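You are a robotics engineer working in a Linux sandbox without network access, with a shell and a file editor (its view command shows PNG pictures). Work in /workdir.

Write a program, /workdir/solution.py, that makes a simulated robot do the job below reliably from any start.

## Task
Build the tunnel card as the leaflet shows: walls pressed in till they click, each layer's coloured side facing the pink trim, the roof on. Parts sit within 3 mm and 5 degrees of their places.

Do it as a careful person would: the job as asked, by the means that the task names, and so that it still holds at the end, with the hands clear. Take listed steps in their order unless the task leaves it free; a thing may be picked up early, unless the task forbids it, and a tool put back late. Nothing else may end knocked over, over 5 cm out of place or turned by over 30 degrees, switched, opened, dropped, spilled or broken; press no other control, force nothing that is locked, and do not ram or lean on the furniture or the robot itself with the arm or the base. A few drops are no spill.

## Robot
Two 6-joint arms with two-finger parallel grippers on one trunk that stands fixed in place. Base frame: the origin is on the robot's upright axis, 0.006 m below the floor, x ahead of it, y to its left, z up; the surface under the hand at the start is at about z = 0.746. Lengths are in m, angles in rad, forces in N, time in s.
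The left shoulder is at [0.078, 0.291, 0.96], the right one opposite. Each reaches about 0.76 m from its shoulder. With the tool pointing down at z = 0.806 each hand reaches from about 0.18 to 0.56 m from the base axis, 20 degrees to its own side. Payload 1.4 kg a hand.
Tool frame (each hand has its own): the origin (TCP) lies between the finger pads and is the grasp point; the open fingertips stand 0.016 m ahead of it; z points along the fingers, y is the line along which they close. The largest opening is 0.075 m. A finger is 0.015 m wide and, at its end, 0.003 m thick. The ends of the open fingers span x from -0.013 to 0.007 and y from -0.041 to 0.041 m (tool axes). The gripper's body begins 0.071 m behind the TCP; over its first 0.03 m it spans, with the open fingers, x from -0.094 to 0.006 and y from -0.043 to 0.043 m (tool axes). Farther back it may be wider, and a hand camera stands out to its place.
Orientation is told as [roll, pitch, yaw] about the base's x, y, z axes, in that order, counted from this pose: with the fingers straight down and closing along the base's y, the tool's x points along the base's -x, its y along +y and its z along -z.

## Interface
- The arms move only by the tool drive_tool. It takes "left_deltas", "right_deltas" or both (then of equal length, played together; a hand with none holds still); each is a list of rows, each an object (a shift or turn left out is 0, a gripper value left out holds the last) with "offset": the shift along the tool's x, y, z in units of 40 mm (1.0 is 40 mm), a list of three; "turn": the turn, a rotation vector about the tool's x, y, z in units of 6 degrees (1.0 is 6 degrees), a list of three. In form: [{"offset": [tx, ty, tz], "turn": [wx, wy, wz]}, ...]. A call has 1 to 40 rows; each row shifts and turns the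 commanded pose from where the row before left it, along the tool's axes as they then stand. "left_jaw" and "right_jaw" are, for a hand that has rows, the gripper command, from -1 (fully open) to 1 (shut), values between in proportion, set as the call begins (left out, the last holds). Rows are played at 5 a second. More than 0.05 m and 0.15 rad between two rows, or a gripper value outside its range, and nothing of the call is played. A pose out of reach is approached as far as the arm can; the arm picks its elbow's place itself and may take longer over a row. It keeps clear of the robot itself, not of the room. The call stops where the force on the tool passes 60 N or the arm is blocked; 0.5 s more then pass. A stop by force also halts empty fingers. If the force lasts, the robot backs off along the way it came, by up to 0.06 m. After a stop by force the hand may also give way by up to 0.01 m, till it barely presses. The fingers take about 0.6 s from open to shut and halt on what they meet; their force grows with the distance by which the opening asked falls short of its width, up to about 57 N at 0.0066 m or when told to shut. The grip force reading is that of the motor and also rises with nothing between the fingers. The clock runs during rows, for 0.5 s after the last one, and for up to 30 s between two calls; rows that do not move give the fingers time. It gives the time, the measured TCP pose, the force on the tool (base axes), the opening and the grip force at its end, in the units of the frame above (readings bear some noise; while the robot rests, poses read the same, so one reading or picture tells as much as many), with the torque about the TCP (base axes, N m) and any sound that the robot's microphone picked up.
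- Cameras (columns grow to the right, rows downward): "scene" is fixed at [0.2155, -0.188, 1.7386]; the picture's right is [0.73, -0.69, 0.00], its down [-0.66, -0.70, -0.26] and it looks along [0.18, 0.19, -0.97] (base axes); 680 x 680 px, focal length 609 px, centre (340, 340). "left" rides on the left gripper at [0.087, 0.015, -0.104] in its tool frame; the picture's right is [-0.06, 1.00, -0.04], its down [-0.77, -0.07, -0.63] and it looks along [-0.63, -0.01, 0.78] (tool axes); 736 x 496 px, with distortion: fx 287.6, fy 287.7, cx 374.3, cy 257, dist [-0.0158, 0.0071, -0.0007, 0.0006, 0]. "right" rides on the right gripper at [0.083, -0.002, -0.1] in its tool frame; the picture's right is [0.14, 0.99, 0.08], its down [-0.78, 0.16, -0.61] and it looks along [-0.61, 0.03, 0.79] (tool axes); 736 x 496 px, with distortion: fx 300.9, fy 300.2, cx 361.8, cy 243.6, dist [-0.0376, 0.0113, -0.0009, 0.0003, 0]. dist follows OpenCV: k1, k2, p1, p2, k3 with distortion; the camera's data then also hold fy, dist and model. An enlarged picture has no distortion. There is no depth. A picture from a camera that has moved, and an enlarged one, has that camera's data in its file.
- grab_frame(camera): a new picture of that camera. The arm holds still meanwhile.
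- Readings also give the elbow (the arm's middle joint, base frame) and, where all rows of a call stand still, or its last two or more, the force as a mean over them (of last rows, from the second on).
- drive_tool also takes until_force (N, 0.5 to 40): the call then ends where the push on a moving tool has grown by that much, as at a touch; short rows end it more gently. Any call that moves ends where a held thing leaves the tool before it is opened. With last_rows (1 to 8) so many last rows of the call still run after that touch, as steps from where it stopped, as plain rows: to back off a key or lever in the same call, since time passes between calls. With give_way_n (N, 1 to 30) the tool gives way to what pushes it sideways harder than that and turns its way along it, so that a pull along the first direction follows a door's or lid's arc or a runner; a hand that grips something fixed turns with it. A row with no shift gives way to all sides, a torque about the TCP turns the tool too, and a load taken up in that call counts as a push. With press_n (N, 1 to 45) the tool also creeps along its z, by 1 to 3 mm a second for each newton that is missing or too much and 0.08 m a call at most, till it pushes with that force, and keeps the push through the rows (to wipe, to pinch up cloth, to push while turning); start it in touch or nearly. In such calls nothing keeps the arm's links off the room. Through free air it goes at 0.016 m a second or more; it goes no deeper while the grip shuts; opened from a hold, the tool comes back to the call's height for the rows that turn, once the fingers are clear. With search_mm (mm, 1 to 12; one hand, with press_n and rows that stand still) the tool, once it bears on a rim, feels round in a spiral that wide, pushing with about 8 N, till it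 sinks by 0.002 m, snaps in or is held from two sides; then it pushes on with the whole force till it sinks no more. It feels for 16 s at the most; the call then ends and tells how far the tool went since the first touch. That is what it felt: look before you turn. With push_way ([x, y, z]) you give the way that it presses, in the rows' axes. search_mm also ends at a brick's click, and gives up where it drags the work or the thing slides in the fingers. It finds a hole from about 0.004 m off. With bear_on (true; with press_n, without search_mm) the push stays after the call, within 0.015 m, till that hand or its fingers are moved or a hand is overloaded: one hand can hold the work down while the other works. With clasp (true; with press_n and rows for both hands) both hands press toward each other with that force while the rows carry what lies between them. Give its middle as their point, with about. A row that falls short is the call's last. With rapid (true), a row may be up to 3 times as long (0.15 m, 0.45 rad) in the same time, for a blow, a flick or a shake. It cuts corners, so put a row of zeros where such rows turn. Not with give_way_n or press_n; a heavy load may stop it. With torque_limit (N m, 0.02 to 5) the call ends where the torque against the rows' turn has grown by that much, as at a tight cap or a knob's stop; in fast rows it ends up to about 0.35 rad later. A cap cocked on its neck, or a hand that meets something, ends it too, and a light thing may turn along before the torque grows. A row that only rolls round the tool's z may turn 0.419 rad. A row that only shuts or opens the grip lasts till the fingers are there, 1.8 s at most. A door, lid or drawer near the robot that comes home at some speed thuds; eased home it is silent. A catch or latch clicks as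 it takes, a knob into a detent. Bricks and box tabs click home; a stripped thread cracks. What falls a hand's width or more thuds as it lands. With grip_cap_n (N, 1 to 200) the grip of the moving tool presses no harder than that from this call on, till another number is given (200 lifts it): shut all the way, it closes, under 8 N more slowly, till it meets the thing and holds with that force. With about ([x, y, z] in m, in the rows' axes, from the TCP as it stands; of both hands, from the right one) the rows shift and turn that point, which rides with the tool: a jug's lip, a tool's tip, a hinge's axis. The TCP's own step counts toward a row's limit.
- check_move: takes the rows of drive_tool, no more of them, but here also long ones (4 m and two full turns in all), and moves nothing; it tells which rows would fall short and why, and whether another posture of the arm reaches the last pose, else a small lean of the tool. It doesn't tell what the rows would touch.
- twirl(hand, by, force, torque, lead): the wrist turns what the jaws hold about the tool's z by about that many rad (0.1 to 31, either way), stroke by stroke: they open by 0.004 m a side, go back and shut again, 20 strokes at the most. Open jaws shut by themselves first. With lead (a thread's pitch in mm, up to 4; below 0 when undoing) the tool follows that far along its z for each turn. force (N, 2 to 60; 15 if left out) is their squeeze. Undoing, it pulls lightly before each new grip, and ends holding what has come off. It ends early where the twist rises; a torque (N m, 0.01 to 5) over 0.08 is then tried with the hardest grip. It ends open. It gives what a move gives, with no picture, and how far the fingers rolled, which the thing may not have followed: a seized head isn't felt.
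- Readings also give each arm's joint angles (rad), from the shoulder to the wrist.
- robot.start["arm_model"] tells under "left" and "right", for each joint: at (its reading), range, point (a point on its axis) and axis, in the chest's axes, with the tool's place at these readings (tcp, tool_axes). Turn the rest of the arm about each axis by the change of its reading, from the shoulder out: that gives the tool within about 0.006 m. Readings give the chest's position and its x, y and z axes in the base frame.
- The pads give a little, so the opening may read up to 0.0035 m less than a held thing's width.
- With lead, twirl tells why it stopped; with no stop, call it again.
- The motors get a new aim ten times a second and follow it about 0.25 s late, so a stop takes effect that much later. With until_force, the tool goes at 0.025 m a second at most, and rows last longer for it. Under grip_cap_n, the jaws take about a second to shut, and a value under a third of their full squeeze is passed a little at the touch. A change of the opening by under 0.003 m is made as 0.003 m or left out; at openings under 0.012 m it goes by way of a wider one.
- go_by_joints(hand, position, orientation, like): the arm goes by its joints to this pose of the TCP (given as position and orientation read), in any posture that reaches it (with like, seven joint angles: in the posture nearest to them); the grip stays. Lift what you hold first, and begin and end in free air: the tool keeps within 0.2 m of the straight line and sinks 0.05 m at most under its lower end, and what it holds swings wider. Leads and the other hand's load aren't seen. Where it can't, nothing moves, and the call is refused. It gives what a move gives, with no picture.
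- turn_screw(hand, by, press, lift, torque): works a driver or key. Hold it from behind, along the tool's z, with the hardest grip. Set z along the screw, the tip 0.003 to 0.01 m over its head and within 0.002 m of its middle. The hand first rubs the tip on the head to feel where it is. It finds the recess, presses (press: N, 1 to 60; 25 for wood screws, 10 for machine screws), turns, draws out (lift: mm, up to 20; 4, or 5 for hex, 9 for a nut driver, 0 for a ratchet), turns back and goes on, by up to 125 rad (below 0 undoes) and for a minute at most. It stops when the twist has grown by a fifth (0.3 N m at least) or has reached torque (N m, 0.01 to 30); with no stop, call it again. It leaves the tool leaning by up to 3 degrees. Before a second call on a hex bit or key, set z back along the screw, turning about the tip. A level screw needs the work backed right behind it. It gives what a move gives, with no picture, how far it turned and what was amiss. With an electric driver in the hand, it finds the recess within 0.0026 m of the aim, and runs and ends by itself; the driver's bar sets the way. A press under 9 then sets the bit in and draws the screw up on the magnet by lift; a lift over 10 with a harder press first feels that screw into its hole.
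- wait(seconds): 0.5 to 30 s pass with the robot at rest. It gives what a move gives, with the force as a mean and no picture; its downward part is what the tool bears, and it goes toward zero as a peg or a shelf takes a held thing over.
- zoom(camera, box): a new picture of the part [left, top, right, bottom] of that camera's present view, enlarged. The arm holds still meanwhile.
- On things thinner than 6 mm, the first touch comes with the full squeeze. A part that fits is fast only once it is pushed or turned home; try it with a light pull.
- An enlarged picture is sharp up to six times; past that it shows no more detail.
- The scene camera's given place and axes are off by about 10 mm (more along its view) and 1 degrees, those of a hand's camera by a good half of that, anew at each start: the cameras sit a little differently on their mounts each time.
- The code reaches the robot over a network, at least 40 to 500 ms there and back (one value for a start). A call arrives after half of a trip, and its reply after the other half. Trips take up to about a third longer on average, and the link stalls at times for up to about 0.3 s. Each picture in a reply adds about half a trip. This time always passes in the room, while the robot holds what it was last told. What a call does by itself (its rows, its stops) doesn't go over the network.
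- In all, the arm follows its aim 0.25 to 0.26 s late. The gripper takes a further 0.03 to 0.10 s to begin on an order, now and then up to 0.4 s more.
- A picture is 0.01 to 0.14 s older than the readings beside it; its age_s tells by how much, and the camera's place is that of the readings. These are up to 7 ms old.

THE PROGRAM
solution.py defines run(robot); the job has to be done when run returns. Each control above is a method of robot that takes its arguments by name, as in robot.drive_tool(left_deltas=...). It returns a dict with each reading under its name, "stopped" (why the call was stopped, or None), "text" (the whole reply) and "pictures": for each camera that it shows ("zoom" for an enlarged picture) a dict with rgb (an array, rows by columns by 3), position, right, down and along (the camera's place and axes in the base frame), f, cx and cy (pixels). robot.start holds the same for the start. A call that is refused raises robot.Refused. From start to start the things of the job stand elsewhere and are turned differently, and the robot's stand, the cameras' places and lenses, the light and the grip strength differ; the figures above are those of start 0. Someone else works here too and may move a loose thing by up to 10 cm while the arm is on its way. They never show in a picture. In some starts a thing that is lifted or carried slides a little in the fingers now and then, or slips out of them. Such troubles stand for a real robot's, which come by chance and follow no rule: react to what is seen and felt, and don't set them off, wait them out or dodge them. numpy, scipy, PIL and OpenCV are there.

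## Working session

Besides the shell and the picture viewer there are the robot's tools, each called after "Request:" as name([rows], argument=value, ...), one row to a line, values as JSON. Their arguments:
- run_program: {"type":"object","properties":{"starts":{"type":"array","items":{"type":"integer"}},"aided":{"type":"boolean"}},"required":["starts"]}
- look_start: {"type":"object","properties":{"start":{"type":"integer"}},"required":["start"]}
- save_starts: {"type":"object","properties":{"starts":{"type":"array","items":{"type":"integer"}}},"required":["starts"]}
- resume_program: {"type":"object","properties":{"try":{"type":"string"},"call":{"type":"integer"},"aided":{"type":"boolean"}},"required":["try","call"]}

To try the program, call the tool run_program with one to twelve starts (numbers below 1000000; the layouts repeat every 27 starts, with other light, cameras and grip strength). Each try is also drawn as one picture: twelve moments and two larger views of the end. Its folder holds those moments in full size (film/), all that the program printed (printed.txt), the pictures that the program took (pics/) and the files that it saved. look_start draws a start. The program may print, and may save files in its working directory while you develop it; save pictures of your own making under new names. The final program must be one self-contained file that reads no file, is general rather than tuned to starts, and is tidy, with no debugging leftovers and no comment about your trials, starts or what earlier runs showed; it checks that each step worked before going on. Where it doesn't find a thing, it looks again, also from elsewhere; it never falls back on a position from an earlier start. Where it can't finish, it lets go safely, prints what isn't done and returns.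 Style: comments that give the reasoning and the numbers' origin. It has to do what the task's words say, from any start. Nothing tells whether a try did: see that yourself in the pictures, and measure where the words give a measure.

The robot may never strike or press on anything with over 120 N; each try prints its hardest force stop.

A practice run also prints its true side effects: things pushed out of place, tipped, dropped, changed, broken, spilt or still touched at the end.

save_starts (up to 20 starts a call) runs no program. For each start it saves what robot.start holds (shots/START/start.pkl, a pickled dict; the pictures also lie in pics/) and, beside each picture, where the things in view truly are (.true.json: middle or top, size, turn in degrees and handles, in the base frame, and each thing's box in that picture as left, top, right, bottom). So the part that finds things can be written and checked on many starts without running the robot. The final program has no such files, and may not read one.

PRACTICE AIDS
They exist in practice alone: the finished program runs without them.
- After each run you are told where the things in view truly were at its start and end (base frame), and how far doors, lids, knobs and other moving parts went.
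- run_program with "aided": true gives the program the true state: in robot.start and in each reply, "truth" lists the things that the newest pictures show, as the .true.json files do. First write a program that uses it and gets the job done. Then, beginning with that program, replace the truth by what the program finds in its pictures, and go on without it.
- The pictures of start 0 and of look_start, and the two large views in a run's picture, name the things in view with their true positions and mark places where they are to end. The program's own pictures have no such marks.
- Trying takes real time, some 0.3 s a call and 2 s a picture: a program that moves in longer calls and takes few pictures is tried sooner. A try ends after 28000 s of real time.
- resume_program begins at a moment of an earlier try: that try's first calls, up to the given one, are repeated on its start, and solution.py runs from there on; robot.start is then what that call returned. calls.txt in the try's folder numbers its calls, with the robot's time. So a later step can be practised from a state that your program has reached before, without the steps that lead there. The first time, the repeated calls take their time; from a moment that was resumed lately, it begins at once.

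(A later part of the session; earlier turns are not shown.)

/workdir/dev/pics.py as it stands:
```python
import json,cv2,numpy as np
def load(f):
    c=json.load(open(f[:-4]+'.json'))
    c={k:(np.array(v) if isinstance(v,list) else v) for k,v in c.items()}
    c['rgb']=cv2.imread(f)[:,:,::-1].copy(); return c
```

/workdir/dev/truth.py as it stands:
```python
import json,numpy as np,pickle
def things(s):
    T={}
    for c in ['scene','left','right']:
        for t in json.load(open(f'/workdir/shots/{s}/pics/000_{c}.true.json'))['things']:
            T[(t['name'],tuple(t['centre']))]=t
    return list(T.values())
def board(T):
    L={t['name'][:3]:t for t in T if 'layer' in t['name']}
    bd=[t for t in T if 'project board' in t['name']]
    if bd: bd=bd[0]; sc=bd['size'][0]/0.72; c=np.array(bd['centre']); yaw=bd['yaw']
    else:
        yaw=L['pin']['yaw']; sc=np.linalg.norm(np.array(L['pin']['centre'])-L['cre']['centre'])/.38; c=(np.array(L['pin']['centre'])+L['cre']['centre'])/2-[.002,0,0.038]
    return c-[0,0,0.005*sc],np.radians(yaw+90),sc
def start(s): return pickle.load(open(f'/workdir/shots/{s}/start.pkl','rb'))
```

View /workdir/m.png

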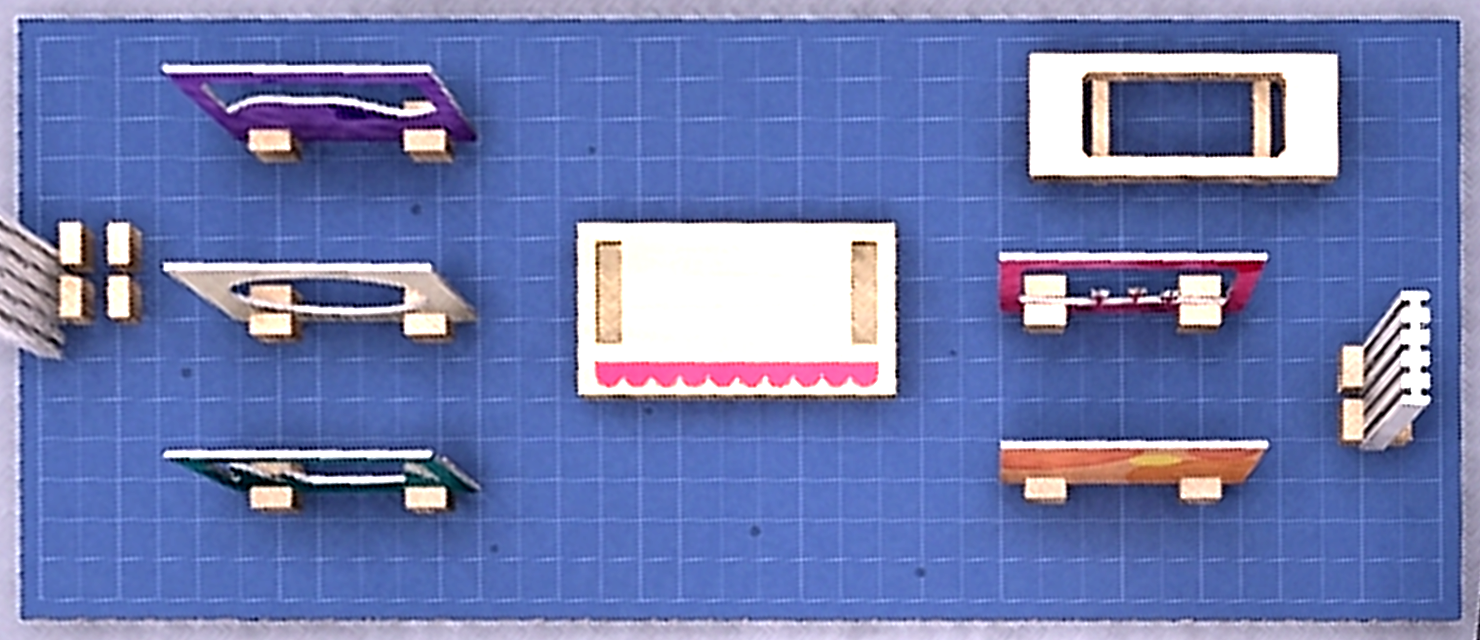

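```bash
mkdir -p /workdir/src && cd /workdir && cat > src/a_base.py <<'E'
import cv2
import numpy as np
from scipy.spatial.transform import Rotation

DEG = np.pi / 180


# ---------------------------------------------------------------------------------------------
# Poses are 4 x 4 matrices. A "step" is six numbers: a shift and a rotation vector.
# ---------------------------------------------------------------------------------------------

def pose(place=(0, 0, 0), turn=(0, 0, 0)):
    """The pose with this origin, turned by a rotation vector or matrix."""
    T = np.eye(4)
    T[:3, :3] = turn if np.ndim(turn) == 2 else cv2.Rodrigues(np.array(turn, float))[0]
    T[:3, 3] = place
    return T


def inverse(T):
    return pose(-T[:3, :3].T @ T[:3, 3], T[:3, :3].T)


def stepped(T, step):
    """T after a step that is given in its own axes."""
    return T @ pose(step[:3], step[3:])


def step_between(A, B):
    D = inverse(A) @ B
    return np.r_[D[:3, 3], Rotation.from_matrix(D[:3, :3]).as_rotvec()]


def carry(T, points):
    return np.asarray(points) @ T[:3, :3].T + T[:3, 3]


def unit(v):
    return v / np.maximum(np.linalg.norm(v, axis=-1, keepdims=True), 1e-12)
E
cat > src/b_shapes.py <<'E'


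class Shape:
    """A rigid part as its sharp edges (to match with pictures) and boxes (what it hides)."""

    def __init__(self):
        self.edges, self.boxes = [], []

    def edge(self, a, b, side_a, side_b, line=False):
        """An edge with the normals of the two faces that meet in it; or a printed thin line."""
        self.edges.append(np.r_[a, b, side_a, side_b, line])

    def prism(self, outline, low, high, axis=2, ends=(0, 1), sides=True):
        """Edges of an outline (anticlockwise round material) drawn out along an axis."""
        def lift(p, h):
            return np.roll([p[0], p[1], h], axis + 1)
        outline = np.array(outline, float)
        run = unit(np.roll(outline, -1, 0) - outline)
        out = [lift((d[1], -d[0]), 0) for d in run]
        for i, (p, q) in enumerate(zip(outline, np.roll(outline, -1, 0))):
            for end in ends:
                h = (low, high)[end]
                self.edge(lift(p, h), lift(q, h), out[i], lift((0, 0), 2 * end - 1))
            if sides and out[i] @ out[i - 1] < 0.75:
                self.edge(lift(p, low), lift(p, high), out[i], out[i - 1])

    def box(self, x, y, dx, dy, low, high):
        self.boxes.append([x - dx / 2, y - dy / 2, low, x + dx / 2, y + dy / 2, high])

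    def done(self):
        self.edges, self.boxes = np.array(self.edges), np.array(self.boxes)
        return self


def oblong(x, y, dx, dy):
    return np.array([[-1, -1], [1, -1], [1, 1], [-1, 1]]) * [dx / 2, dy / 2] + [x, y]


UP = np.array([0.0, 0.0, 1.0])
E
cat > dev/dims.py <<'E'
D0=dict(bx=2.,bdx=84.,bdy=156.,bh=12.,sx=8.,sy=62.5,sdx=50.8,sdy=12.8,sz=3.,tx=-26.,ty=69.,tc=-31.,tr=6.9,
 boardx=300.,boardy=720.,grid=20.,gridx=20.,hx=87.,hy=190.,hs=38.,hdy=20.,hdx=12.,hg=8.,hh=18.,wy=315.,wxl=20.,wxr=-40.,ws=13.,wg=12.5,
 wl=50.,wt=12.,wh=105.,pitch=9.,gw=4.,gd=4.,lw=121.,lh=90.,lt=3.,lc=2.5,winy=50.5,winz=76.,ea=48.,eb=32.,ez=45.,
 rdx=59.,rdy=150.,rh=12.,rwx=40.,rwy=98.,rc=4.)
def shapes(D):
    globals().update(D)
    s=Shape()
    s.prism(oblong(0,0,boardx,boardy),-8,0,ends=(1,),sides=False)
    for i in range(-7,8): s.edge((i*gridx,-350,0),(i*gridx,350,0),UP,UP,True)
    for i in range(-18,18): s.edge((-140,(i+.5)*grid,0),(140,(i+.5)*grid,0),UP,UP,True)
    blocks=[(x+a*hg,y+b*hs,hdx,hdy) for x,y in((-hx,hy),(0,hy),(hx,hy),(-hx,-hy),(0,-hy)) for a in(-1,1) for b in(-1,1)]
    blocks+=[(x+a*ws,y+b*wg,hdy,hdx) for x,y in((wxl,wy),(wxr,-wy)) for a in(-1,1) for b in(-1,1)]
    for b in blocks: s.prism(oblong(*b),0,hh,ends=(1,)); s.box(*b,0,hh)
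    for y in(-180,-260): s.box(95,y,56,8,0,8)
    s.prism(oblong(bx,0,bdx,bdy),0,bh); s.box(bx,0,bdx,bdy,0,sz)
    s.box(bx,0,bdx,2*sy-sdy,0,bh)
    for g in(-1,1):
        s.prism(oblong(sx,g*sy,sdx,sdy)[::-1],sz,bh,ends=(1,),sides=False)
        s.prism(oblong(sx,g*sy,sdx,sdy)[::-1],0,sz,ends=(1,),sides=False)
        a,b=sy+sdy/2,bdy/2; s.box(bx,g*(a+b)/2,bdx,b-a,0,bh)
        a,b=sx+g*sdx/2,bx+g*bdx/2; s.box((a+b)/2,0,abs(b-a),bdy,0,bh)
        s.edge((tx,g*ty,bh),(tc,g*ty,bh),UP,UP)
    s.edge((tx,-ty,bh),(tx,ty,bh),UP,UP)
    w=Shape(); half=[(-wl/2,-wt/2)]
    for k in range(-2,3):
        x=k*pitch; half+=[(x-gw/2,-wt/2),(x-gw/2,gd-wt/2),(x+gw/2,gd-wt/2),(x+gw/2,-wt/2)]
    half=np.array(half+[(wl/2,-wt/2)]); w.prism(np.r_[half,-half],0,wh); w.box(0,0,wl,wt-2*gd,0,wh)
    for a,b in zip(half[0::4,0],half[1::4,0]): w.box((a+b)/2,0,b-a,wt,0,wh)
    L={}
    for kind in('plain','frame','oval'):
        l=Shape(); y=lw/2
        l.prism([(-y+lc,0),(y-lc,0),(y,lc),(y,lh),(-y,lh),(-y,lc)],-lt/2,lt/2,axis=0); l.box(0,0,lt,lw,lc,lh); l.box(0,0,lt,lw-2*lc,0,lh)
        if kind=='oval':
            t=-np.arange(32)*np.pi/16; l.prism(np.c_[ea*np.cos(t),ez+eb*np.sin(t)],-lt/2,lt/2,axis=0)
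        if kind=='frame':
          for g in(-1,1):
            x=g*lt/2;n=(g,0,0)
            l.edge((x,-44,winz),(x,44,winz),n,n)
            for k in(-1,1): l.edge((x,k*winy,50),(x,k*winy,70),n,n)
        L[kind]=l.done()
    r=Shape(); r.prism(oblong(0,0,rdx,rdy),0,rh); x,y=rwx/2,rwy/2
    q=np.array([(x,y-rc),(x,rc-y),(x-rc,-y),(rc-x,-y)]); r.prism(np.r_[q,-q],0,rh,sides=False)
    for g in(-1,1): r.box(g*(rdx+rwx)/4,0,(rdx-rwx)/2,rdy,0,rh); r.box(0,g*(rdy+rwy)/4,rdx,(rdy-rwy)/2,0,rh)
    return dict(board=s.done(),wall=w.done(),roof=r.done(),**L)
E
cat > src/d_vision.py <<'E'


# ---------------------------------------------------------------------------------------------
# Seeing. The parts' edges are laid over the pictures and the poses of parts and cameras are
# adjusted till they agree. The board is the reference, so no reading of the arms enters.
# ---------------------------------------------------------------------------------------------

class Body:
    """Something with a pose on the board, and with what is expected of that pose."""

    def __init__(self, T, shape=None, name=""):
        self.shape, self.name = shape, name
        self.expect(T, 5, 3)

    def expect(self, T, mm, degrees):
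        """Start from T, which may be off by so much along and about the body's own axes."""
        self.T = self.expected = T
        self.slack = np.r_[np.broadcast_to(mm, 3), np.broadcast_to(degrees, 3) * DEG]


class Picture:
    """A picture freed of its distortion."""

    def __init__(self, data):
        rgb, self.f = data["rgb"], np.array([data["f"], data.get("fy", data["f"])])
        self.centre = np.array([data["cx"], data["cy"]]) - 0.5      # counted from pixel middles
        self.size = np.array(rgb.shape[1::-1])
        self.usable = np.zeros(rgb.shape[:2], np.uint8)
        self.usable[4:-4, 4:-4] = 1
        if data.get("dist") is not None:
            K = np.diag([*self.f, 1.0])
            K[:2, 2] = self.centre
            u, v = cv2.initUndistortRectifyMap(K, np.array(data["dist"], float), None, K,
                                               tuple(self.size), cv2.CV_32F)
            rgb = cv2.remap(rgb, u, v, cv2.INTER_CUBIC, borderMode=cv2.BORDER_REPLICATE)
            self.usable &= cv2.remap(self.usable, u, v, cv2.INTER_NEAREST)
        self.rgb = cv2.GaussianBlur(rgb.astype(np.float32), (0, 0), 0.6)
        self.edge_maps = {}

    def project(self, p):
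        return p[..., :2] / np.maximum(p[..., 2:], 5) * self.f + self.centre

    def pixel(self, uv):
        """Row and column; what lies outside falls on the rim, which is never usable."""
        uv = np.clip(uv + 0.5, 0, self.size - 1).astype(np.intp)
        return uv[..., 1], uv[..., 0]

    def cover(self, points):
        """Leave out the outline of these points (camera axes): a piece of the robot is there."""
        points = points[points[:, 2] > 15]
        if len(points) > 2:
            hull = cv2.convexHull(self.project(points).astype(np.int32))
            cv2.fillConvexPoly(self.usable, hull, 0)

    def edge_map(self, blur):
        """For eight directions, how near each pixel is to a clear edge across that direction."""
        if blur not in self.edge_maps:
            smooth = cv2.GaussianBlur(self.rgb, (0, 0), 0.8)
            gx, gy = (cv2.Sobel(smooth, cv2.CV_32F, *d, scale=1 / 8) for d in ((1, 0), (0, 1)))
            a, b = (gx * gx - gy * gy).sum(2), (2 * gx * gy).sum(2)
            power = np.hypot(a, b)
            layers = []
            for angle in np.arange(8) * np.pi / 4:
                along = np.maximum((a * np.cos(angle) + b * np.sin(angle)) / (power + 60), 0)
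                near = cv2.dilate(np.float32(along ** 2 * self.usable), np.ones((blur | 1,) * 2))
                layers.append(cv2.GaussianBlur(near, (0, 0), blur / 2))
            layers = np.stack(layers, 2)
            self.edge_maps[blur] = (layers - 0.5 * layers.mean(2, keepdims=True)) \
                * self.usable[..., None]
        return self.edge_maps[blur]


class View(Body):
    """A camera at one place (x right, y down, z ahead) with the pictures taken from there."""

    def __init__(self, T, pictures):
        super().__init__(T)
        self.pictures = pictures


def hidden(points, eye, bodies):
    """Which points (board axes) have one of the bodies between them and the eye."""
    ray = unit(eye - points)
    result = np.zeros(len(points), bool)
    for body in bodies:
        p = carry(inverse(body.T), points)[:, None]
        d = 1 / (ray @ body.T[:3, :3] + 1e-9)[:, None]
        a = (body.shape.boxes[:, :3] + 0.05 - p) * d
        b = (body.shape.boxes[:, 3:] - 0.05 - p) * d
        enter, leave = np.minimum(a, b).max(2), np.maximum(a, b).min(2)
        short = enter < np.linalg.norm(eye - points, axis=1)[:, None]
        result |= ((enter < leave) & (leave > 0) & short).any(1)
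    return result


def edge_points(body, view, picture, bodies, gap=7):
    """Points every few pixels on the body's visible edges: place in the body's axes, the
    edge's normal in the picture, and the edge's number."""
    e = body.shape.edges
    M = inverse(view.T) @ body.T
    eye = inverse(M)[:3, 3]
    run = e[:, 3:6] - e[:, :3]
    length = np.linalg.norm(run, axis=1)
    # Points are laid densely in space and then thinned to even gaps in the picture.
    count = np.ceil(length / np.clip(length / 40, 0.6, 2.5)).astype(int)
    which = np.repeat(np.arange(len(e)), count)
    first = np.cumsum(count) - count
    dp = (run / count[:, None])[which]
    p = e[which, :3] + dp * (np.arange(len(which)) - first[which] + 0.5)[:, None]
    pc = carry(M, p)
    uv = picture.project(pc)
    duv = picture.project(carry(M, p + dp / 2)) - picture.project(carry(M, p - dp / 2))
    pixels = np.minimum(np.linalg.norm(duv, axis=1), 50)
    gone = np.cumsum(pixels)
    gone -= (gone - pixels)[first][which]
    left = gone[first + count - 1][which] - gone
    gaps = gap * (1 + 1.5 * e[which, 12])
    keep = np.floor((gone - left) / 2 / gaps) > np.floor(((gone - left) / 2 - pixels) / gaps)
    keep &= (np.minimum(gone - pixels / 2, left + pixels / 2) > 1.5) & (pc[:, 2] > 20)
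    keep &= picture.usable[picture.pixel(uv)] > 0
    p, duv, which = p[keep], duv[keep], which[keep]
    sight = unit(eye - p)
    keep = np.maximum((sight * e[which, 6:9]).sum(1), (sight * e[which, 9:12]).sum(1)) > 0.03
    keep[keep] = ~hidden(carry(body.T, p[keep]), view.T[:3, 3], bodies)
    return p[keep], unit(duv[keep, ::-1] * [1, -1]), which[keep]


def find_edges(picture, uv, normal, line, reach):
    """How far along its normal the picture's edge lies from each point, and how clear it is."""
    s = np.arange(-reach - 4, reach + 4.1, 0.5)
    along = normal[:, ::-1] * [-1, 1]
    profile = 0
    for side in (-1.3, 0, 1.3):
        at = uv + along * side * (1 + line[:, None])
        at = np.float32(at[:, None] + normal[:, None] * s[:, None])
        profile += cv2.remap(picture.rgb, at[..., 0], at[..., 1], cv2.INTER_CUBIC,
                             borderMode=cv2.BORDER_REPLICATE) / 3
    # An edge is a step in colour; a grid line is brighter than both its sides.
    step = np.linalg.norm(profile[:, 6:-2] - profile[:, 2:-6], axis=2) / 2
    grey = profile.mean(2)
    ridge = 2 * (grey[:, 4:-4] - (grey[:, :-8] + grey[:, 8:]) / 2)
    ridge = np.where(np.abs(grey[:, :-8] - grey[:, 8:]) < 20, ridge, 0)
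    strength, s = np.where(line[:, None] > 0, ridge, step), s[5:-5]
    before, here, after = strength[:, :-2], strength[:, 1:-1], strength[:, 2:]
    clear = np.maximum(here, 0) ** 2 / (here ** 2 + 8 ** 2)
    merit = (here >= before) * (here > after) * clear * np.maximum(here, 0) ** 0.3
    best = np.arange(len(uv)), (merit * np.exp(-(s / reach) ** 2)).argmax(1)
    before, here, after = before[best], here[best], after[best]
    shift = s[best[1]] + 0.25 * (after - before) / np.maximum(2 * here - before - after, 1e-3)
    return shift, clear[best] * (merit[best] > 0)


def match(body, view, picture, points, reach):
    """Offsets (px) of the picture's edges from these points, their clearness, and how they
    change with a step of the body and with one of the camera."""
    p, normal, which = points
    M = inverse(view.T) @ body.T
    pc = carry(M, p)
    shift, clear = find_edges(picture, picture.project(pc), normal,
                              body.shape.edges[which, 12], reach)
    g = normal * picture.f / pc[:, 2:]
    g = np.c_[g, -(g * pc[:, :2]).sum(1) / pc[:, 2]]
    gb = g @ M[:3, :3]
    return shift, clear, np.c_[gb, np.cross(p, gb)], -np.c_[g, np.cross(pc, g)]


def fit(views, bodies, matched, free, reaches=(6, 4, 2.5, 1.5)):
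    """Adjust the poses of the free bodies and views till the edges of the matched bodies lie
    on those in the pictures. Gives, for each matched body, the share of its edges found."""
    slot = {b: slice(6 * i, 6 * i + 6) for i, b in enumerate(free)}
    for reach in reaches:
        groups = [(b, v, pic, edge_points(b, v, pic, bodies))
                  for b in matched for v in views for pic in v.pictures]
        for _ in range(2):
            rows, shifts, clears, owners = [np.zeros((0, 6 * len(free)))], [[]], [[]], []
            for body, view, picture, points in groups:
                if len(points[0]):
                    shift, clear, by_body, by_view = match(body, view, picture, points, reach)
                    rows.append(np.zeros((len(shift), 6 * len(free))))
                    for thing, change in ((body, by_body), (view, by_view)):
                        if thing in slot:
                            rows[-1][:, slot[thing]] = change
                    shifts.append(shift)
                    clears.append(clear)
                    owners += [None if line else body for line in body.shape.edges[points[2], 12]]
            J, shift, clear = np.vstack(rows), np.concatenate(shifts), np.concatenate(clears)
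            hold = np.concatenate([[]] + [b.slack for b in free]) ** -2.0
            back = np.concatenate([[]] + [step_between(b.T, b.expected) for b in free])
            step = np.zeros(len(hold))
            # Far-off matches lose their say. Neighbouring points err alike, so each one is
            # counted as good to a pixel only.
            for width in np.array([1, 0.7, 0.5, 0.4, 0.4]) * reach:
                weight = clear / (1 + ((shift - J @ step) / width) ** 2) ** 2
                step = np.linalg.solve(J.T @ (J * weight[:, None]) + np.diag(hold),
                                       J.T @ (weight * shift) + hold * back)
            for body in free:
                body.T = stepped(body.T, step[slot[body]])
    found = (np.abs(shift - J @ step) < 1) & (clear > 0.3)
    owners = np.array(owners, object)
    return {b: found[owners == b].sum() / ((owners == b).sum() + 5) for b in matched}
E
cat > dev/common.py <<'E'
import sys,glob,pickle,json,re,time
sys.path.insert(0,'/workdir/dev')
import numpy as np, cv2
np.set_printoptions(precision=2,suppress=True,linewidth=200)
from pics import load
def src(g,*names):
    for n in names: exec(compile(open('/workdir/'+n).read(),n,'exec'),g)
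def overlay(g,view,bodies,k=0,scale=1,dots=True):
    pic=view.pictures[k]; im=np.clip(pic.rgb[:,:,::-1],0,255).astype(np.uint8).copy()
    im[pic.usable==0,2]=np.minimum(im[pic.usable==0,2].astype(int)+40,255)
    im=cv2.resize(im,None,fx=scale,fy=scale,interpolation=cv2.INTER_CUBIC if scale>1 else cv2.INTER_AREA)
    for b in bodies:
        pts=g['edge_points'](b,view,pic,bodies)
        if not len(pts[0]): continue
        uv=pic.project(g['carry'](g['inverse'](view.T)@b.T,pts[0])); sh,cl,_,_=g['match'](b,view,pic,pts,1.5)
        for p,s,c in zip(uv,sh,cl):
            cv2.circle(im,tuple(np.int32(((p+.5)*scale-.5)*16)),14,(0,255,0) if abs(s)<1 and c>.3 else (0,0,255),-1,cv2.LINE_AA,4)
    return im
def tile(ims,cols,out='/workdir/m.png'):
    H=max(i.shape[0] for i in ims);W=max(i.shape[1] for i in ims)
    ims=[np.pad(i,((0,H-i.shape[0]),(0,W-i.shape[1]),(0,0))) for i in ims]
    while len(ims)%cols: ims.append(np.zeros_like(ims[0]))
    cv2.imwrite(out,np.vstack([np.hstack(ims[i:i+cols]) for i in range(0,len(ims),cols)]))
E
cat > a4.py <<'E'
from dev.common import *
src(globals(),'src/a_base.py')
import truth
# colour statistics of the board, from approximate projections in all start pictures
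for s in range(0,40):
    st=truth.start(s); c,yaw,sc=truth.board(truth.things(s)); B=pose(c,(0,0,yaw)); out=''
    for cam in('scene','left','right'):
        d=st['pictures'][cam]; T=pose(d['position'],np.c_[d['right'],d['down'],d['along']])
        P=np.array([(x,y,0) for x in(-120,-100,-80,80,100) for y in range(-90,91,10)])*sc/1000
        p=carry(inverse(T)@B,P); uv=(p[:,:2]/p[:,2:]*d['f']+[d['cx'],d['cy']]).astype(int); H,W=d['rgb'].shape[:2]
        uv=uv[(uv>=0).all(1)&(uv<[W,H]).all(1)]
        hsv=cv2.cvtColor(cv2.blur(d['rgb'],(3,3)),cv2.COLOR_RGB2HSV)[uv[:,1],uv[:,0]]
        hsv=hsv[(hsv[:,1]>50)&(hsv[:,0]>80)&(hsv[:,0]<140)]
        out+=' %-16s'%(np.median(hsv,0).astype(int) if len(hsv)>15 else '')
    print(s,out,end='\n' if s%2 else ' |')
E
python3 a4.py
```

```text
0  [110  95 150]    [110  83 136]    [108  83 133]    |1  [109 114 153]    [112 109 175]    [110  92 154]   
2  [109  91  95]    [111  88 116]    [108  90 127]    |3  [112 106 133]    [113  83 169]    [109 100 160]   
4  [114 101 124]    [112  89 148]    [112 104 144]    |5  [115  90 145]    [110 107 142]    [114  91 132]   
6  [112  79 118]    [113 102 115]    [112 105 136]    |7  [109  90 140]    [113 104 141]    [112 104 162]   
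8  [106  82 118]    [109  97 139]    [109  92 148]    |9                   [115  94 143]    [108  92 156]   
10  [111  86 139]    [120  63 139]    [115  76 157]    |11  [113  90 131]    [109  81 137]    [113  84 167]   
12  [108  89 112]    [117  70 105]    [121  55 120]    |13  [110  88 126]    [113  91 134]    [112 103 141]   
14  [115 107 155]    [109 108 151]    [110  93 129]    |15  [110  84 139]    [113  66 162]    [112 102 155]   
16  [112  86 157]    [112  86 152]    [111  78 164]    |17  [106 103 138]    [112  96 149]    [107  98 144]   
18  [107  84 130]    [114  86 160]    [117  93 199]    |19  [111  79 115]    [112  90 134]    [110 100 123]   
20  [113  90 163]    [108  91 160]    [110  70 203]    |21  [108  90 125]    [112 118 119]    [113  83 147]   
22  [113  87 136]    [111 115 146]    [111  77 130]    |23  [108 104 130]    [110 103 118]    [111  95 132]   
24  [109 121 152]    [111 109 156]    [116  85 147]    |25  [111 103 162]    [117  77 146]    [115  80 163]   
26  [114  92 128]    [112  91 150]    [110  86 168]    |27  [114  86 123]    [108  85 170]    [113  90 170]   
28  [112  86 124]    [111  79 129]    [118  78 125]    |29  [110  90 139]    [112 105 168]    [113  92 175]   
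30  [115  89 139]    [112 100 162]    [110 107 196]    |31  [112  98 122]    [112  99 110]    [113  76 138]   
32  [109 121 114]    [116  97 141]    [108 113 154]    |33  [109 101 144]    [113  98 140]    [115  95 125]   
34  [113  98 133]    [110  89 142]    [117  72 172]    |35  [109  81 129]    [110  89 133]    [107  92 141]   
36  [111  97 150]    [112  89 140]    [114  98 170]    |37  [110  94 106]    [114  71 106]    [123  54 119]   
38  [110  83 143]    [108  95 155]    [111  86 183]    |39  [113 110 131]    [108  96 135]    [113  98 144]   
```

```bash
cd /workdir && cat >> src/d_vision.py <<'E'


def colours(picture):
    """Hue (degrees) and saturation (0 to 1) of each pixel."""
    hsv = cv2.cvtColor(cv2.GaussianBlur(picture.rgb, (0, 0), 1) + 4, cv2.COLOR_RGB2HSV)
    return hsv[..., 0], hsv[..., 1]


def place_by_colour(view, bodies, mm, degrees, random):
    """A first rough pose of a camera that may be far off: try many poses of the board, keep
    those that lay its blue top and pink trim best on these colours, and narrow in on them."""
    picture = view.pictures[0]
    hue, saturation = colours(picture)
    blue = (np.abs(hue - 224) < 24) * np.clip((saturation - 0.17) / 0.1, 0, 1)
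    pink = (np.abs((hue + 20) % 360 - 180) > 155) * np.clip((saturation - 0.25) / 0.15, 0, 1)
    maps = np.float32(np.dstack([2 * blue - 1, 2 * pink - 1]) * picture.usable[..., None])
    x, y = (g.ravel() for g in np.meshgrid(np.arange(-175, 176, 17.5), np.arange(-385, 386, 17.5)))
    on_board = (np.abs(x) < 150) & (np.abs(y) < 360)
    on_base = (np.abs(x - 2) < 42) & (np.abs(y) < 78)
    tops = bodies[0].shape.boxes
    tops = np.c_[(tops[:, :2] + tops[:, 3:5]) / 2, tops[:, 5]]
    trim = [(-31, y, 12) for y in range(-63, 64, 7)]
    points = np.r_[np.c_[x, y, 12 * on_base], tops, trim]
    # The base, the holders and the trim are small but they alone fix the board's long axis.
    weight = np.r_[np.where(on_base, -3, 2 * on_board - 1), [-2] * len(tops), [3] * len(trim)]
    channel = np.r_[[0] * (len(x) + len(tops)), [1] * len(trim)]
    start, mean = inverse(view.T), np.zeros(6)
    spread = np.diag(np.r_[np.broadcast_to(mm, 3), np.broadcast_to(degrees, 3) * DEG] ** 2)
    for blur in (9, 7, 5, 4, 3, 3, 2, 2, 2, 1.5, 1.5, 1.5):
        seen = ~hidden(points, view.T[:3, 3], bodies)
        steps = random.multivariate_normal(mean, spread, 3000 if blur > 6 else 700)
        turns = start[:3, :3] @ Rotation.from_rotvec(steps[:, 3:]).as_matrix()
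        p = points[seen] @ turns.transpose(0, 2, 1) + carry(start, steps[:, :3])[:, None]
        value = cv2.GaussianBlur(maps, (0, 0), blur)[(*picture.pixel(picture.project(p)),
                                                      channel[seen])]
        best = steps[np.argsort(value @ weight[seen])[-40:]]
        spread = 1.5 * np.cov(best.T) + 0.2 * np.outer(best.mean(0) - mean, best.mean(0) - mean)
        mean = best.mean(0)
        view.T = inverse(stepped(start, mean))
E
cat >> dev/common.py <<'E'
def setup(g):
    src(g,'src/a_base.py','src/b_shapes.py','dev/dims.py','src/d_vision.py','dev/help.py')
E
cat > dev/help.py <<'E'
import truth
R0=np.diag([-1.,1,-1])
def read_tool(o,h): return pose(np.array(o[h+'_position'])*1000,Rotation.from_euler('xyz',o[h+'_orientation']).as_matrix()@R0)
def read_cam(d): return pose(np.array(d['position'])*1000,Rotation.from_matrix(np.c_[d['right'],d['down'],d['along']]).as_matrix())
def to_kit(T,B,sc):
    T=inverse(B)@T; T[:3,3]/=sc; return T
def cover_hand(pic,M,opening,m=7):
    for g in(-1,1):
        pts=[(x,g*(opening/2+y),z) for z,x0,t in((16+m,-9,3),(-45,-70,22),(-71,-94,25)) for x in(x0,7+m) for y in(-m,t+m)]
        pic.cover(carry(M,pts))
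    pic.cover(carry(M,[(x,y,z) for x in(-94,6) for y in(-50,50) for z in(-65,-100)]))
KIND=dict(ora='plain',pur='frame',tea='frame',pin='frame',cre='oval')
def true_bodies(T,S):
    c,yaw,sc=truth.board(T); B=pose(c*1000,(0,0,yaw)); bodies=[Body(np.eye(4),S['board'],'board')]
    for t in T:
        n=t['name']; X=to_kit(pose(np.array(t['centre'])*1000,(0,0,(t['yaw']+90)*DEG)),B,sc)
        if 'layer' in n: X[2,3]=0; X[0,3]=round(X[0,3]/87)*87; b=Body(X,S[KIND[n[:3]]],n[:3])
        elif 'grooved' in n: X[2,3]=0; b=Body(X,S['wall'],'wall')
        elif 'card roof' in n: X[2,3]-=6; b=Body(X,S['roof'],'roof')
        else: continue
        bodies.append(b)
    return bodies,B,sc
E
cat > a4.py <<'E'
from dev.common import *
setup(globals()); S=shapes(D0); ims=[]; rng=np.random.default_rng(0)
for s in (0,6):
    st=truth.start(s); bodies,B,sc=true_bodies(truth.things(s),S)
    for cam in('scene','left','right'):
        d=st['pictures'][cam]; t=time.time(); pic=Picture(d)
        if cam!='scene': cover_hand(pic,inverse(read_cam(d))@read_tool(st,cam),75)
        v=View(to_kit(read_cam(d),B,sc),[pic]); T0=v.T
        place_by_colour(v,bodies,(30,30,15),3,rng); t1=time.time(); T1=v.T; v.expect(v.T,20,5)
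        r=fit([v],bodies,bodies[:1],[v]); print(s,cam,t1-t,time.time()-t1,r.values(),step_between(T0,v.T)/[1,1,1,DEG,DEG,DEG],step_between(T1,v.T)/[1,1,1,DEG,DEG,DEG])
        ims.append(overlay(globals(),v,bodies)[:496] if cam!='scene' else overlay(globals(),v,bodies)[-540:-44])
tile([ims[i] for i in(0,3,1,4,2,5)],2)
E
python3 a4.py
```

```text
0 scene 0.8601231575012207 0.08613371849060059 dict_values([np.float64(0.7720797720797721)]) [-0.01 12.97 15.42  0.3  -0.33  0.14] [-32.94  -5.7    5.65  -0.26   1.93  -0.26]
0 left 0.565021276473999 0.05699801445007324 dict_values([np.float64(0.7486338797814208)]) [3.1  2.79 7.04 2.75 1.24 1.61] [-29.58   5.28 -10.19   0.83   4.    -0.22]
0 right 0.5791733264923096 0.060246944427490234 dict_values([np.float64(0.7755102040816326)]) [-10.63   5.15  20.49   1.46   4.09  -1.33] [ 0.19  4.97 -1.75  0.78 -0.03  0.23]
6 scene 0.6620275974273682 0.12908601760864258 dict_values([np.float64(0.7223796033994334)]) [-8.54 -0.48 13.07  0.78 -0.32  1.14] [-3.48 -7.77 -2.46 -0.44  0.31  0.08]
6 left 0.579796552658081 0.06352949142456055 dict_values([np.float64(0.6244541484716157)]) [-8.46 -0.72 -7.17  0.71  1.83 -2.75] [-10.48  -8.92  -4.71  -1.39   1.19  -0.12]
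6 right 0.594184398651123 0.07902002334594727 dict_values([np.float64(0.6625386996904025)]) [-4.08  1.24 -8.68  1.16 -0.2   0.84] [ 0.37  1.64  0.83 -0.05 -0.06  0.15]
```

View /workdir/m.png

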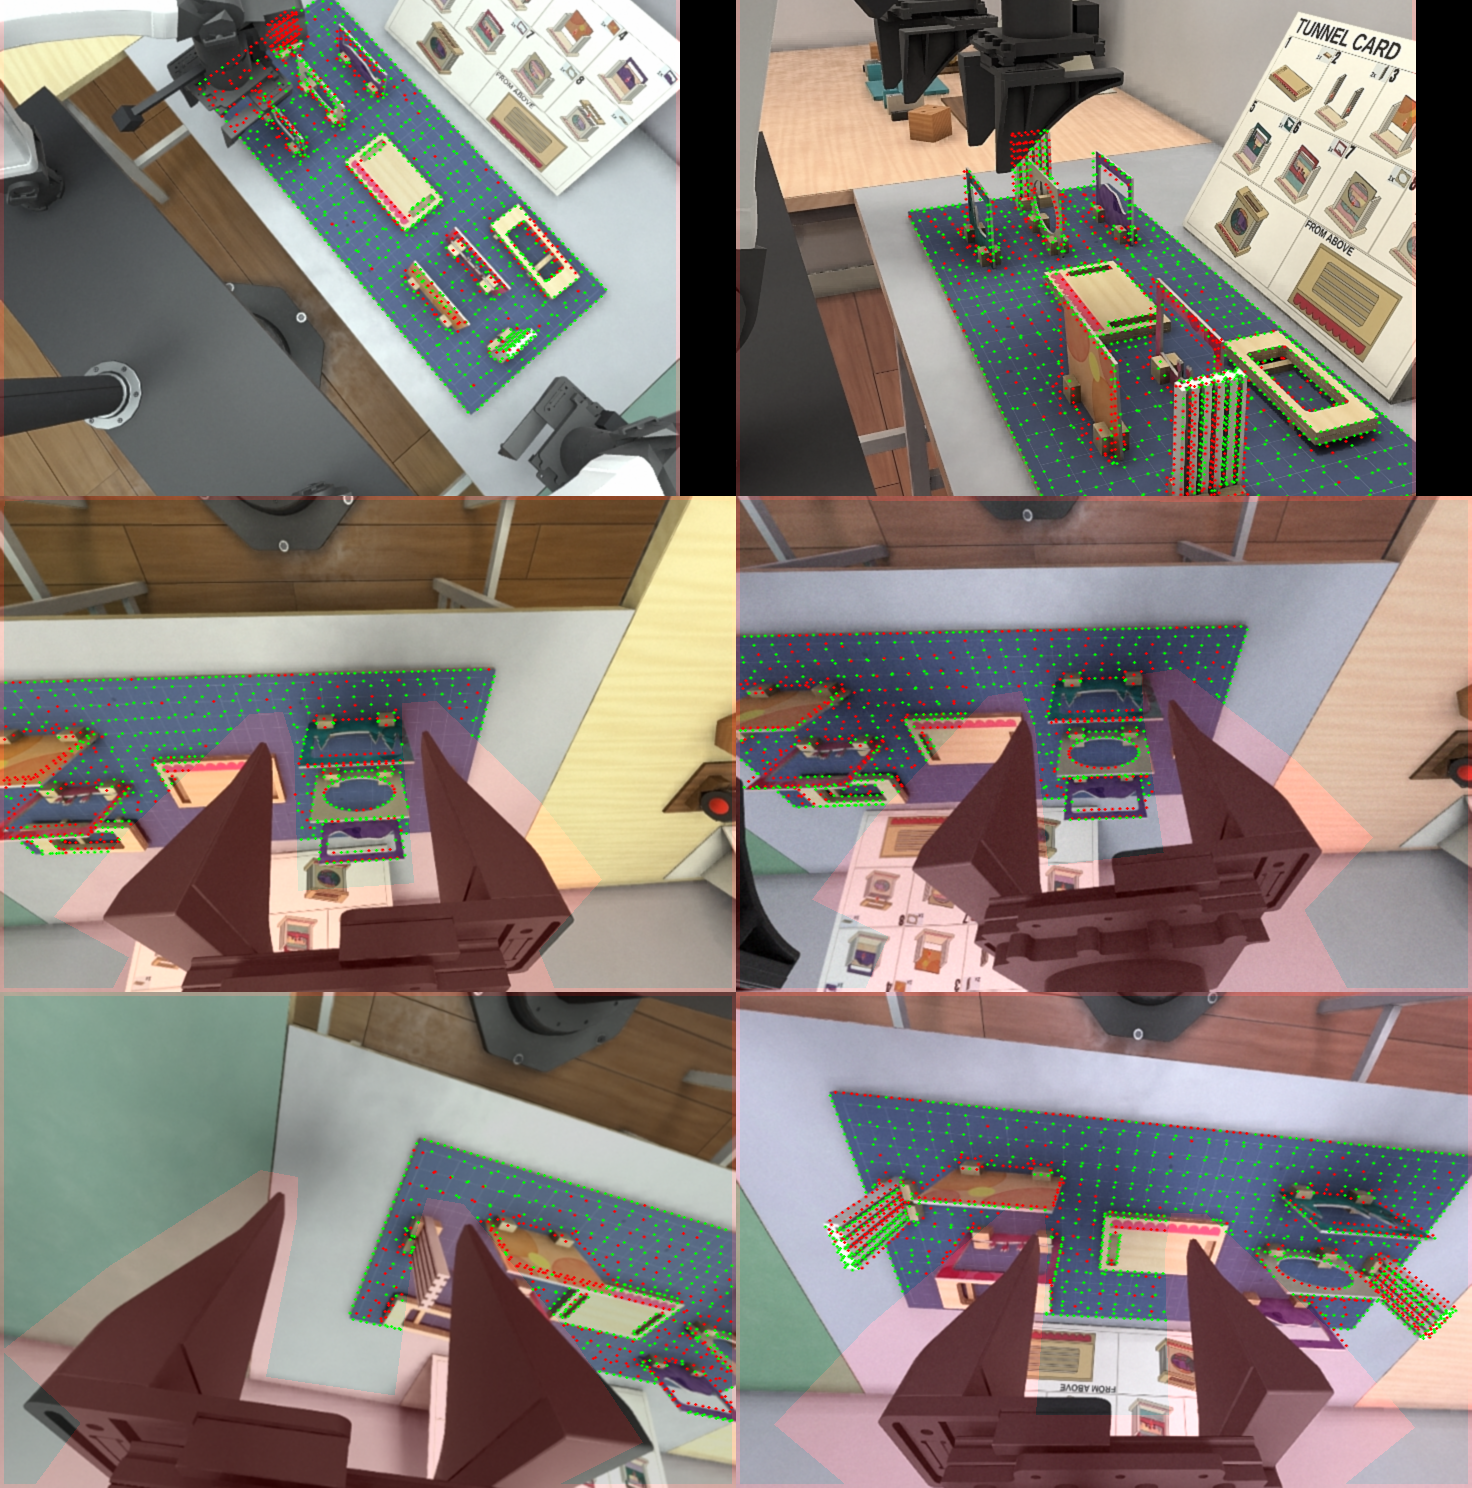

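```bash
cd /workdir && cat > a5.py <<'E'
from dev.common import *
setup(globals()); S=shapes(D0); rng=np.random.default_rng(0)
out={}
for run in('008_start3','008_start4'):
    st,log=pickle.load(open(f'runs/{run}/log.pkl','rb'))
    bodies,B,sc=true_bodies(st['truth'],S); L=[l for l in log if 'pic' in l]
    files=[f for f in sorted(glob.glob(f'runs/{run}/pics/*.png')) if 'scene' not in f and '/000_' not in f]
    groups=[]
    for f in files:
        if 'zoom' in f: groups[-1].append(f)
        else: groups.append([f])
    res=[]
    for l,g in zip(L,groups):
        h=l['h']; d=load(g[0]); pic=Picture(d); M=inverse(read_cam(d))@read_tool(l['o'],h); op=l['o'][h+'_opening']*1000
        cover_hand(pic,M,op)
        best=None
        for k in range(4):
            v=View(to_kit(read_cam(d),B,sc),[pic]); T0=v.T
            if k==0 and res and res[-1]['h']==h: v.T=stepped(T0,np.median([r['step'] for r in res if r['h']==h],0))
            else: place_by_colour(v,bodies,(20,20,15),3,rng)
            v.expect(v.T,20,5); r=fit([v],bodies,bodies[:1],[v],(9,6,4,2.5,1.5))[bodies[0]]
            if best is None or r>best[0]: best=(r,v.T)
            if r>.66: break
        res.append(dict(h=h,files=g,T=best[1],M=M,op=op,o=l['o'],step=step_between(T0,best[1]),r=best[0],d={k:x for k,x in d.items() if k!='rgb'}))
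        if run[-1]=='3' and len(res)%2 or best[0]<.55: print(g[0][-13:],k,round(best[0],2),res[-1]['step']/[1,1,1,DEG,DEG,DEG])
    out[run]=res
pickle.dump(out,open('cal.pkl','wb'))
E
time python3 a5.py
cat > a6.py <<'E'
from dev.common import *
setup(globals()); D=dict(D0)
import scipy.sparse as sp
cal=pickle.load(open('cal.pkl','rb')); runs=[]
for run,res in cal.items():
    st,log=pickle.load(open(f'runs/{run}/log.pkl','rb')); S=shapes(D)
    bodies,B,sc=true_bodies(st['truth'],S); views=[]
    for b in bodies: b.kind=[k for k in S if S[k] is b.shape][0]
    for r in res:
        if r['r']<.45: continue
        pics=[Picture(load(f)) for f in r['files']]
        for p in pics: cover_hand(p,r['M'],r['op'])
        v=View(r['T'],pics); v.expect(v.T,20,5); v.rec=r; views.append(v)
    for b in bodies[1:]: b.expect(b.T,(5,5,1),3)
    fit(views[::3],bodies,bodies[1:],bodies[1:],(8,5,3))
    runs.append((bodies,views))
names=[k for k in D if k not in('grid',)]
for it,reach in enumerate((4,3,2.5,2,1.5,1.5)):
    dS={}
    for k in names: dS[k]=shapes({**D,k:D[k]+.01})
    S=shapes(D); dE={kind:np.stack([(dS[k][kind].edges[:,:6]-S[kind].edges[:,:6])/.01 for k in names],-1) for kind in S}
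    free=[x for bodies,views in runs for x in bodies[1:]+views]; n0=len(names); slot={b:n0+6*i for i,b in enumerate(free)}; N=n0+6*len(free)
    Js=[];sh=[];cl=[]
    for bodies,views in runs:
        for b in bodies: b.shape=S[b.kind]
        for v in views:
            for pic in v.pictures:
                for b in bodies:
                    pts=edge_points(b,v,pic,bodies)
                    if not len(pts[0]): continue
                    s,c,jb,jv=match(b,v,pic,pts,reach); e=b.shape.edges[pts[2]]
                    t=(np.linalg.norm(pts[0]-e[:,:3],axis=1)/np.linalg.norm(e[:,3:6]-e[:,:3],axis=1))[:,None,None]
                    de=dE[b.kind][pts[2]]; jd=np.einsum('ni,nik->nk',jb[:,:3],de[:,:3]*(1-t)+de[:,3:]*t)
                    J=np.zeros((len(s),N)); J[:,:n0]=np.where(abs(jd)>1e-9,jd,0); J[:,slot[v]:slot[v]+6]=jv
                    if b in slot: J[:,slot[b]:slot[b]+6]=jb
                    Js.append(sp.csr_matrix(J)); sh.append(s); cl.append(c*(4 if pic.f[0]>500 else 1))
    J=sp.vstack(Js); s=np.concatenate(sh); c=np.concatenate(cl); x=np.zeros(N)
    hold=np.ones(N)*.05; back=np.zeros(N)
    for b in free:
        if getattr(b,'kind','') in('wall','plain','frame','oval'): hold[slot[b]+2]=1e4; back[slot[b]+2]=-b.T[2,3]
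    for w in(1,.7,.5,.4,.4):
        W=c/(1+((s-J@x)/(w*reach))**2)**2; H=(J.T@sp.diags(W)@J).toarray()+np.diag(hold); x=np.linalg.solve(H,J.T@(W*s)+hold*back)
    for i,k in enumerate(names): D[k]+=x[i]
    for b in free: b.T=stepped(b.T,x[slot[b]:slot[b]+6])
    print(it,len(s),np.mean(abs(s-J@x)<.5))
sd=np.sqrt(np.diag(np.linalg.inv(H)))
print(', '.join(f'{k}={D[k]:.2f}' for i,k in enumerate(names)))
for bodies,views in runs:
    for b in bodies[1:]: print(b.name,step_between(np.eye(4),b.T)/[1,1,1,DEG,DEG,DEG])
    for v in views: v.rec['T']=v.T
pickle.dump((cal,D,[[(b.kind,b.name,b.T) for b in bodies] for bodies,_ in runs]),open('cal2.pkl','wb'))
bodies,views=runs[0]
tile([overlay(globals(),v,bodies,1) for v in views if len(v.pictures)>1 and v.rec['files'][1][-12:-9] in('065','070','136','152')],2)
E
time python3 a6.py
```

```text
/006_left.png 0 0.77 [-2.33 -0.5  -1.9  -0.54  0.5   3.75]
/011_left.png 1 0.72 [11.7  -5.59 -4.64 -1.13 -3.31  1.29]
/016_left.png 1 0.77 [-4.9  -8.29 -6.85 -2.84 -0.32  0.  ]
/021_left.png 0 0.73 [ 8.47 -3.48 -6.15 -0.31 -2.79  0.1 ]
/026_left.png 1 0.85 [-4.06 -1.16  2.3  -1.11  0.97  3.07]
/031_left.png 0 0.76 [ 8.13 -2.83 -5.49 -0.66 -2.89  0.08]
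/036_left.png 1 0.81 [-4.43  0.13  2.22 -1.08  1.05  3.32]
/041_left.png 0 0.69 [-2.35 -0.17  0.9  -0.77  0.09  3.55]
/047_left.png 1 0.73 [12.84 -5.74 -3.88 -1.21 -3.37  1.77]
/052_left.png 0 0.79 [-3.6  -0.5  -0.95 -0.64  1.14  3.4 ]
/057_left.png 1 0.79 [-5.7  -4.63 -7.63 -2.45 -0.34 -0.17]
/064_left.png 0 0.72 [-0.02 -8.88 -3.54 -3.19  0.05  0.87]
/072_left.png 1 0.69 [-4.62 -6.58 -5.23 -2.76 -0.38  0.12]
080_right.png 0 0.75 [ 2.78 -2.92 -4.7  -0.85 -0.44 -1.41]
085_right.png 0 0.71 [ 2.56 -3.64 -5.36 -0.9  -0.45 -1.31]
090_right.png 0 0.77 [ 3.05 -3.05 -2.95 -0.79 -0.81 -1.42]
095_right.png 0 0.71 [ 2.44 -3.28 -4.79 -0.95 -0.11 -0.93]
100_right.png 0 0.78 [ 2.16 -7.72 -4.43 -1.85  0.33  0.57]
105_right.png 0 0.77 [-2.03 -2.01 -4.19 -0.71  2.07  0.41]
110_right.png 0 0.69 [ 1.98 -5.79 -3.92 -2.19  0.44  0.31]
115_right.png 0 0.76 [-2.31 -1.04 -5.53 -0.47  1.81  0.16]
119_right.png 3 0.66 [ 1.86 -6.28 -3.87 -1.8   0.34  0.62]
124_right.png 0 0.74 [ 4.   -4.82 -2.15 -0.98 -0.67 -0.67]
129_right.png 0 0.88 [ 2.99 -6.45 -5.18 -2.36  0.42  0.23]
135_right.png 3 0.55 [ 0.43 -7.04 -1.58 -1.69  0.32  0.56]
144_right.png 0 0.77 [ 1.76 -5.31 -3.67 -2.08  0.45  0.42]
151_right.png 0 0.79 [ 2.87 -5.42 -4.19 -2.08  0.36  0.33]
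138_right.png 3 0.42 [ 1.71  8.58 -1.92  4.44 -4.04 -1.6 ]
154_right.png 3 0.43 [-121.4    32.8    74.13   15.35   21.89    5.41]
0 107436 0.6818943370937116
1 107525 0.7421250871890258
2 107924 0.7688187984136985
3 107966 0.778476557434748
4 108066 0.7820220976070179
5 108058 0.783403357456181
bx=1.99, bdx=84.01, bdy=155.87, bh=11.90, sx=9.95, sy=62.99, sdx=51.14, sdy=13.09, sz=4.18, tx=-23.73, ty=70.06, tc=-31.00, tr=6.90, boardx=299.48, boardy=719.73, gridx=20.04, hx=85.09, hy=189.95, hs=37.92, hdy=19.73, hdx=9.72, hg=7.43, hh=18.03, wy=314.80, wxl=18.61, wxr=-41.10, ws=12.89, wg=12.08, wl=49.91, wt=12.01, wh=105.03, pitch=9.80, gw=3.88, gd=4.03, lw=121.02, lh=90.09, lt=2.90, lc=2.46, winy=50.48, winz=77.09, ea=47.01, eb=32.01, ez=46.06, rdx=59.02, rdy=150.09, rh=11.71, rwx=41.55, rwy=99.94, rc=3.04
ora [ -80.2  -189.88   -0.     -0.26   -2.11   -0.1 ]
pur [ 90.13 189.97   0.    -0.    -0.12   0.  ]
tea [-84.96 189.72  -0.     0.57  -2.04   0.44]
pin [   5.04 -190.04   -0.     -0.02   -0.1    -0.03]
cre [  0.27 189.92   0.     0.05  -0.33  -0.11]
roof [  95.14 -220.05    8.3    -0.03   -0.04   -0.07]
wall [  5.41 341.46   0.    -0.33  -0.2  174.17]
wall [ -39.62 -316.45   -0.     -0.46    1.34  179.96]
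ora [ -80.15 -189.98    0.01   -0.03    1.23   -0.02]
pur [ 90.06 189.93   0.     0.04  -0.12   0.05]
tea [-84.94 189.8   -0.     0.48  -2.09   0.35]
pin [   5.   -190.01   -0.     -0.02   -0.09   -0.  ]
cre [  0.16 189.95   0.     0.1    0.76   0.09]
roof [  95.05 -220.07    8.35   -0.     -0.18   -0.08]
wall [  20.01  315.17   -0.      0.44    0.25 -179.84]
wall [ -40.23 -315.13   -0.     -0.02    0.08  179.96]
real	1m1.851s
user	1m30.127s
sys	0m4.798s

real	0m31.719s
user	0m32.191s
sys	0m0.723s
```

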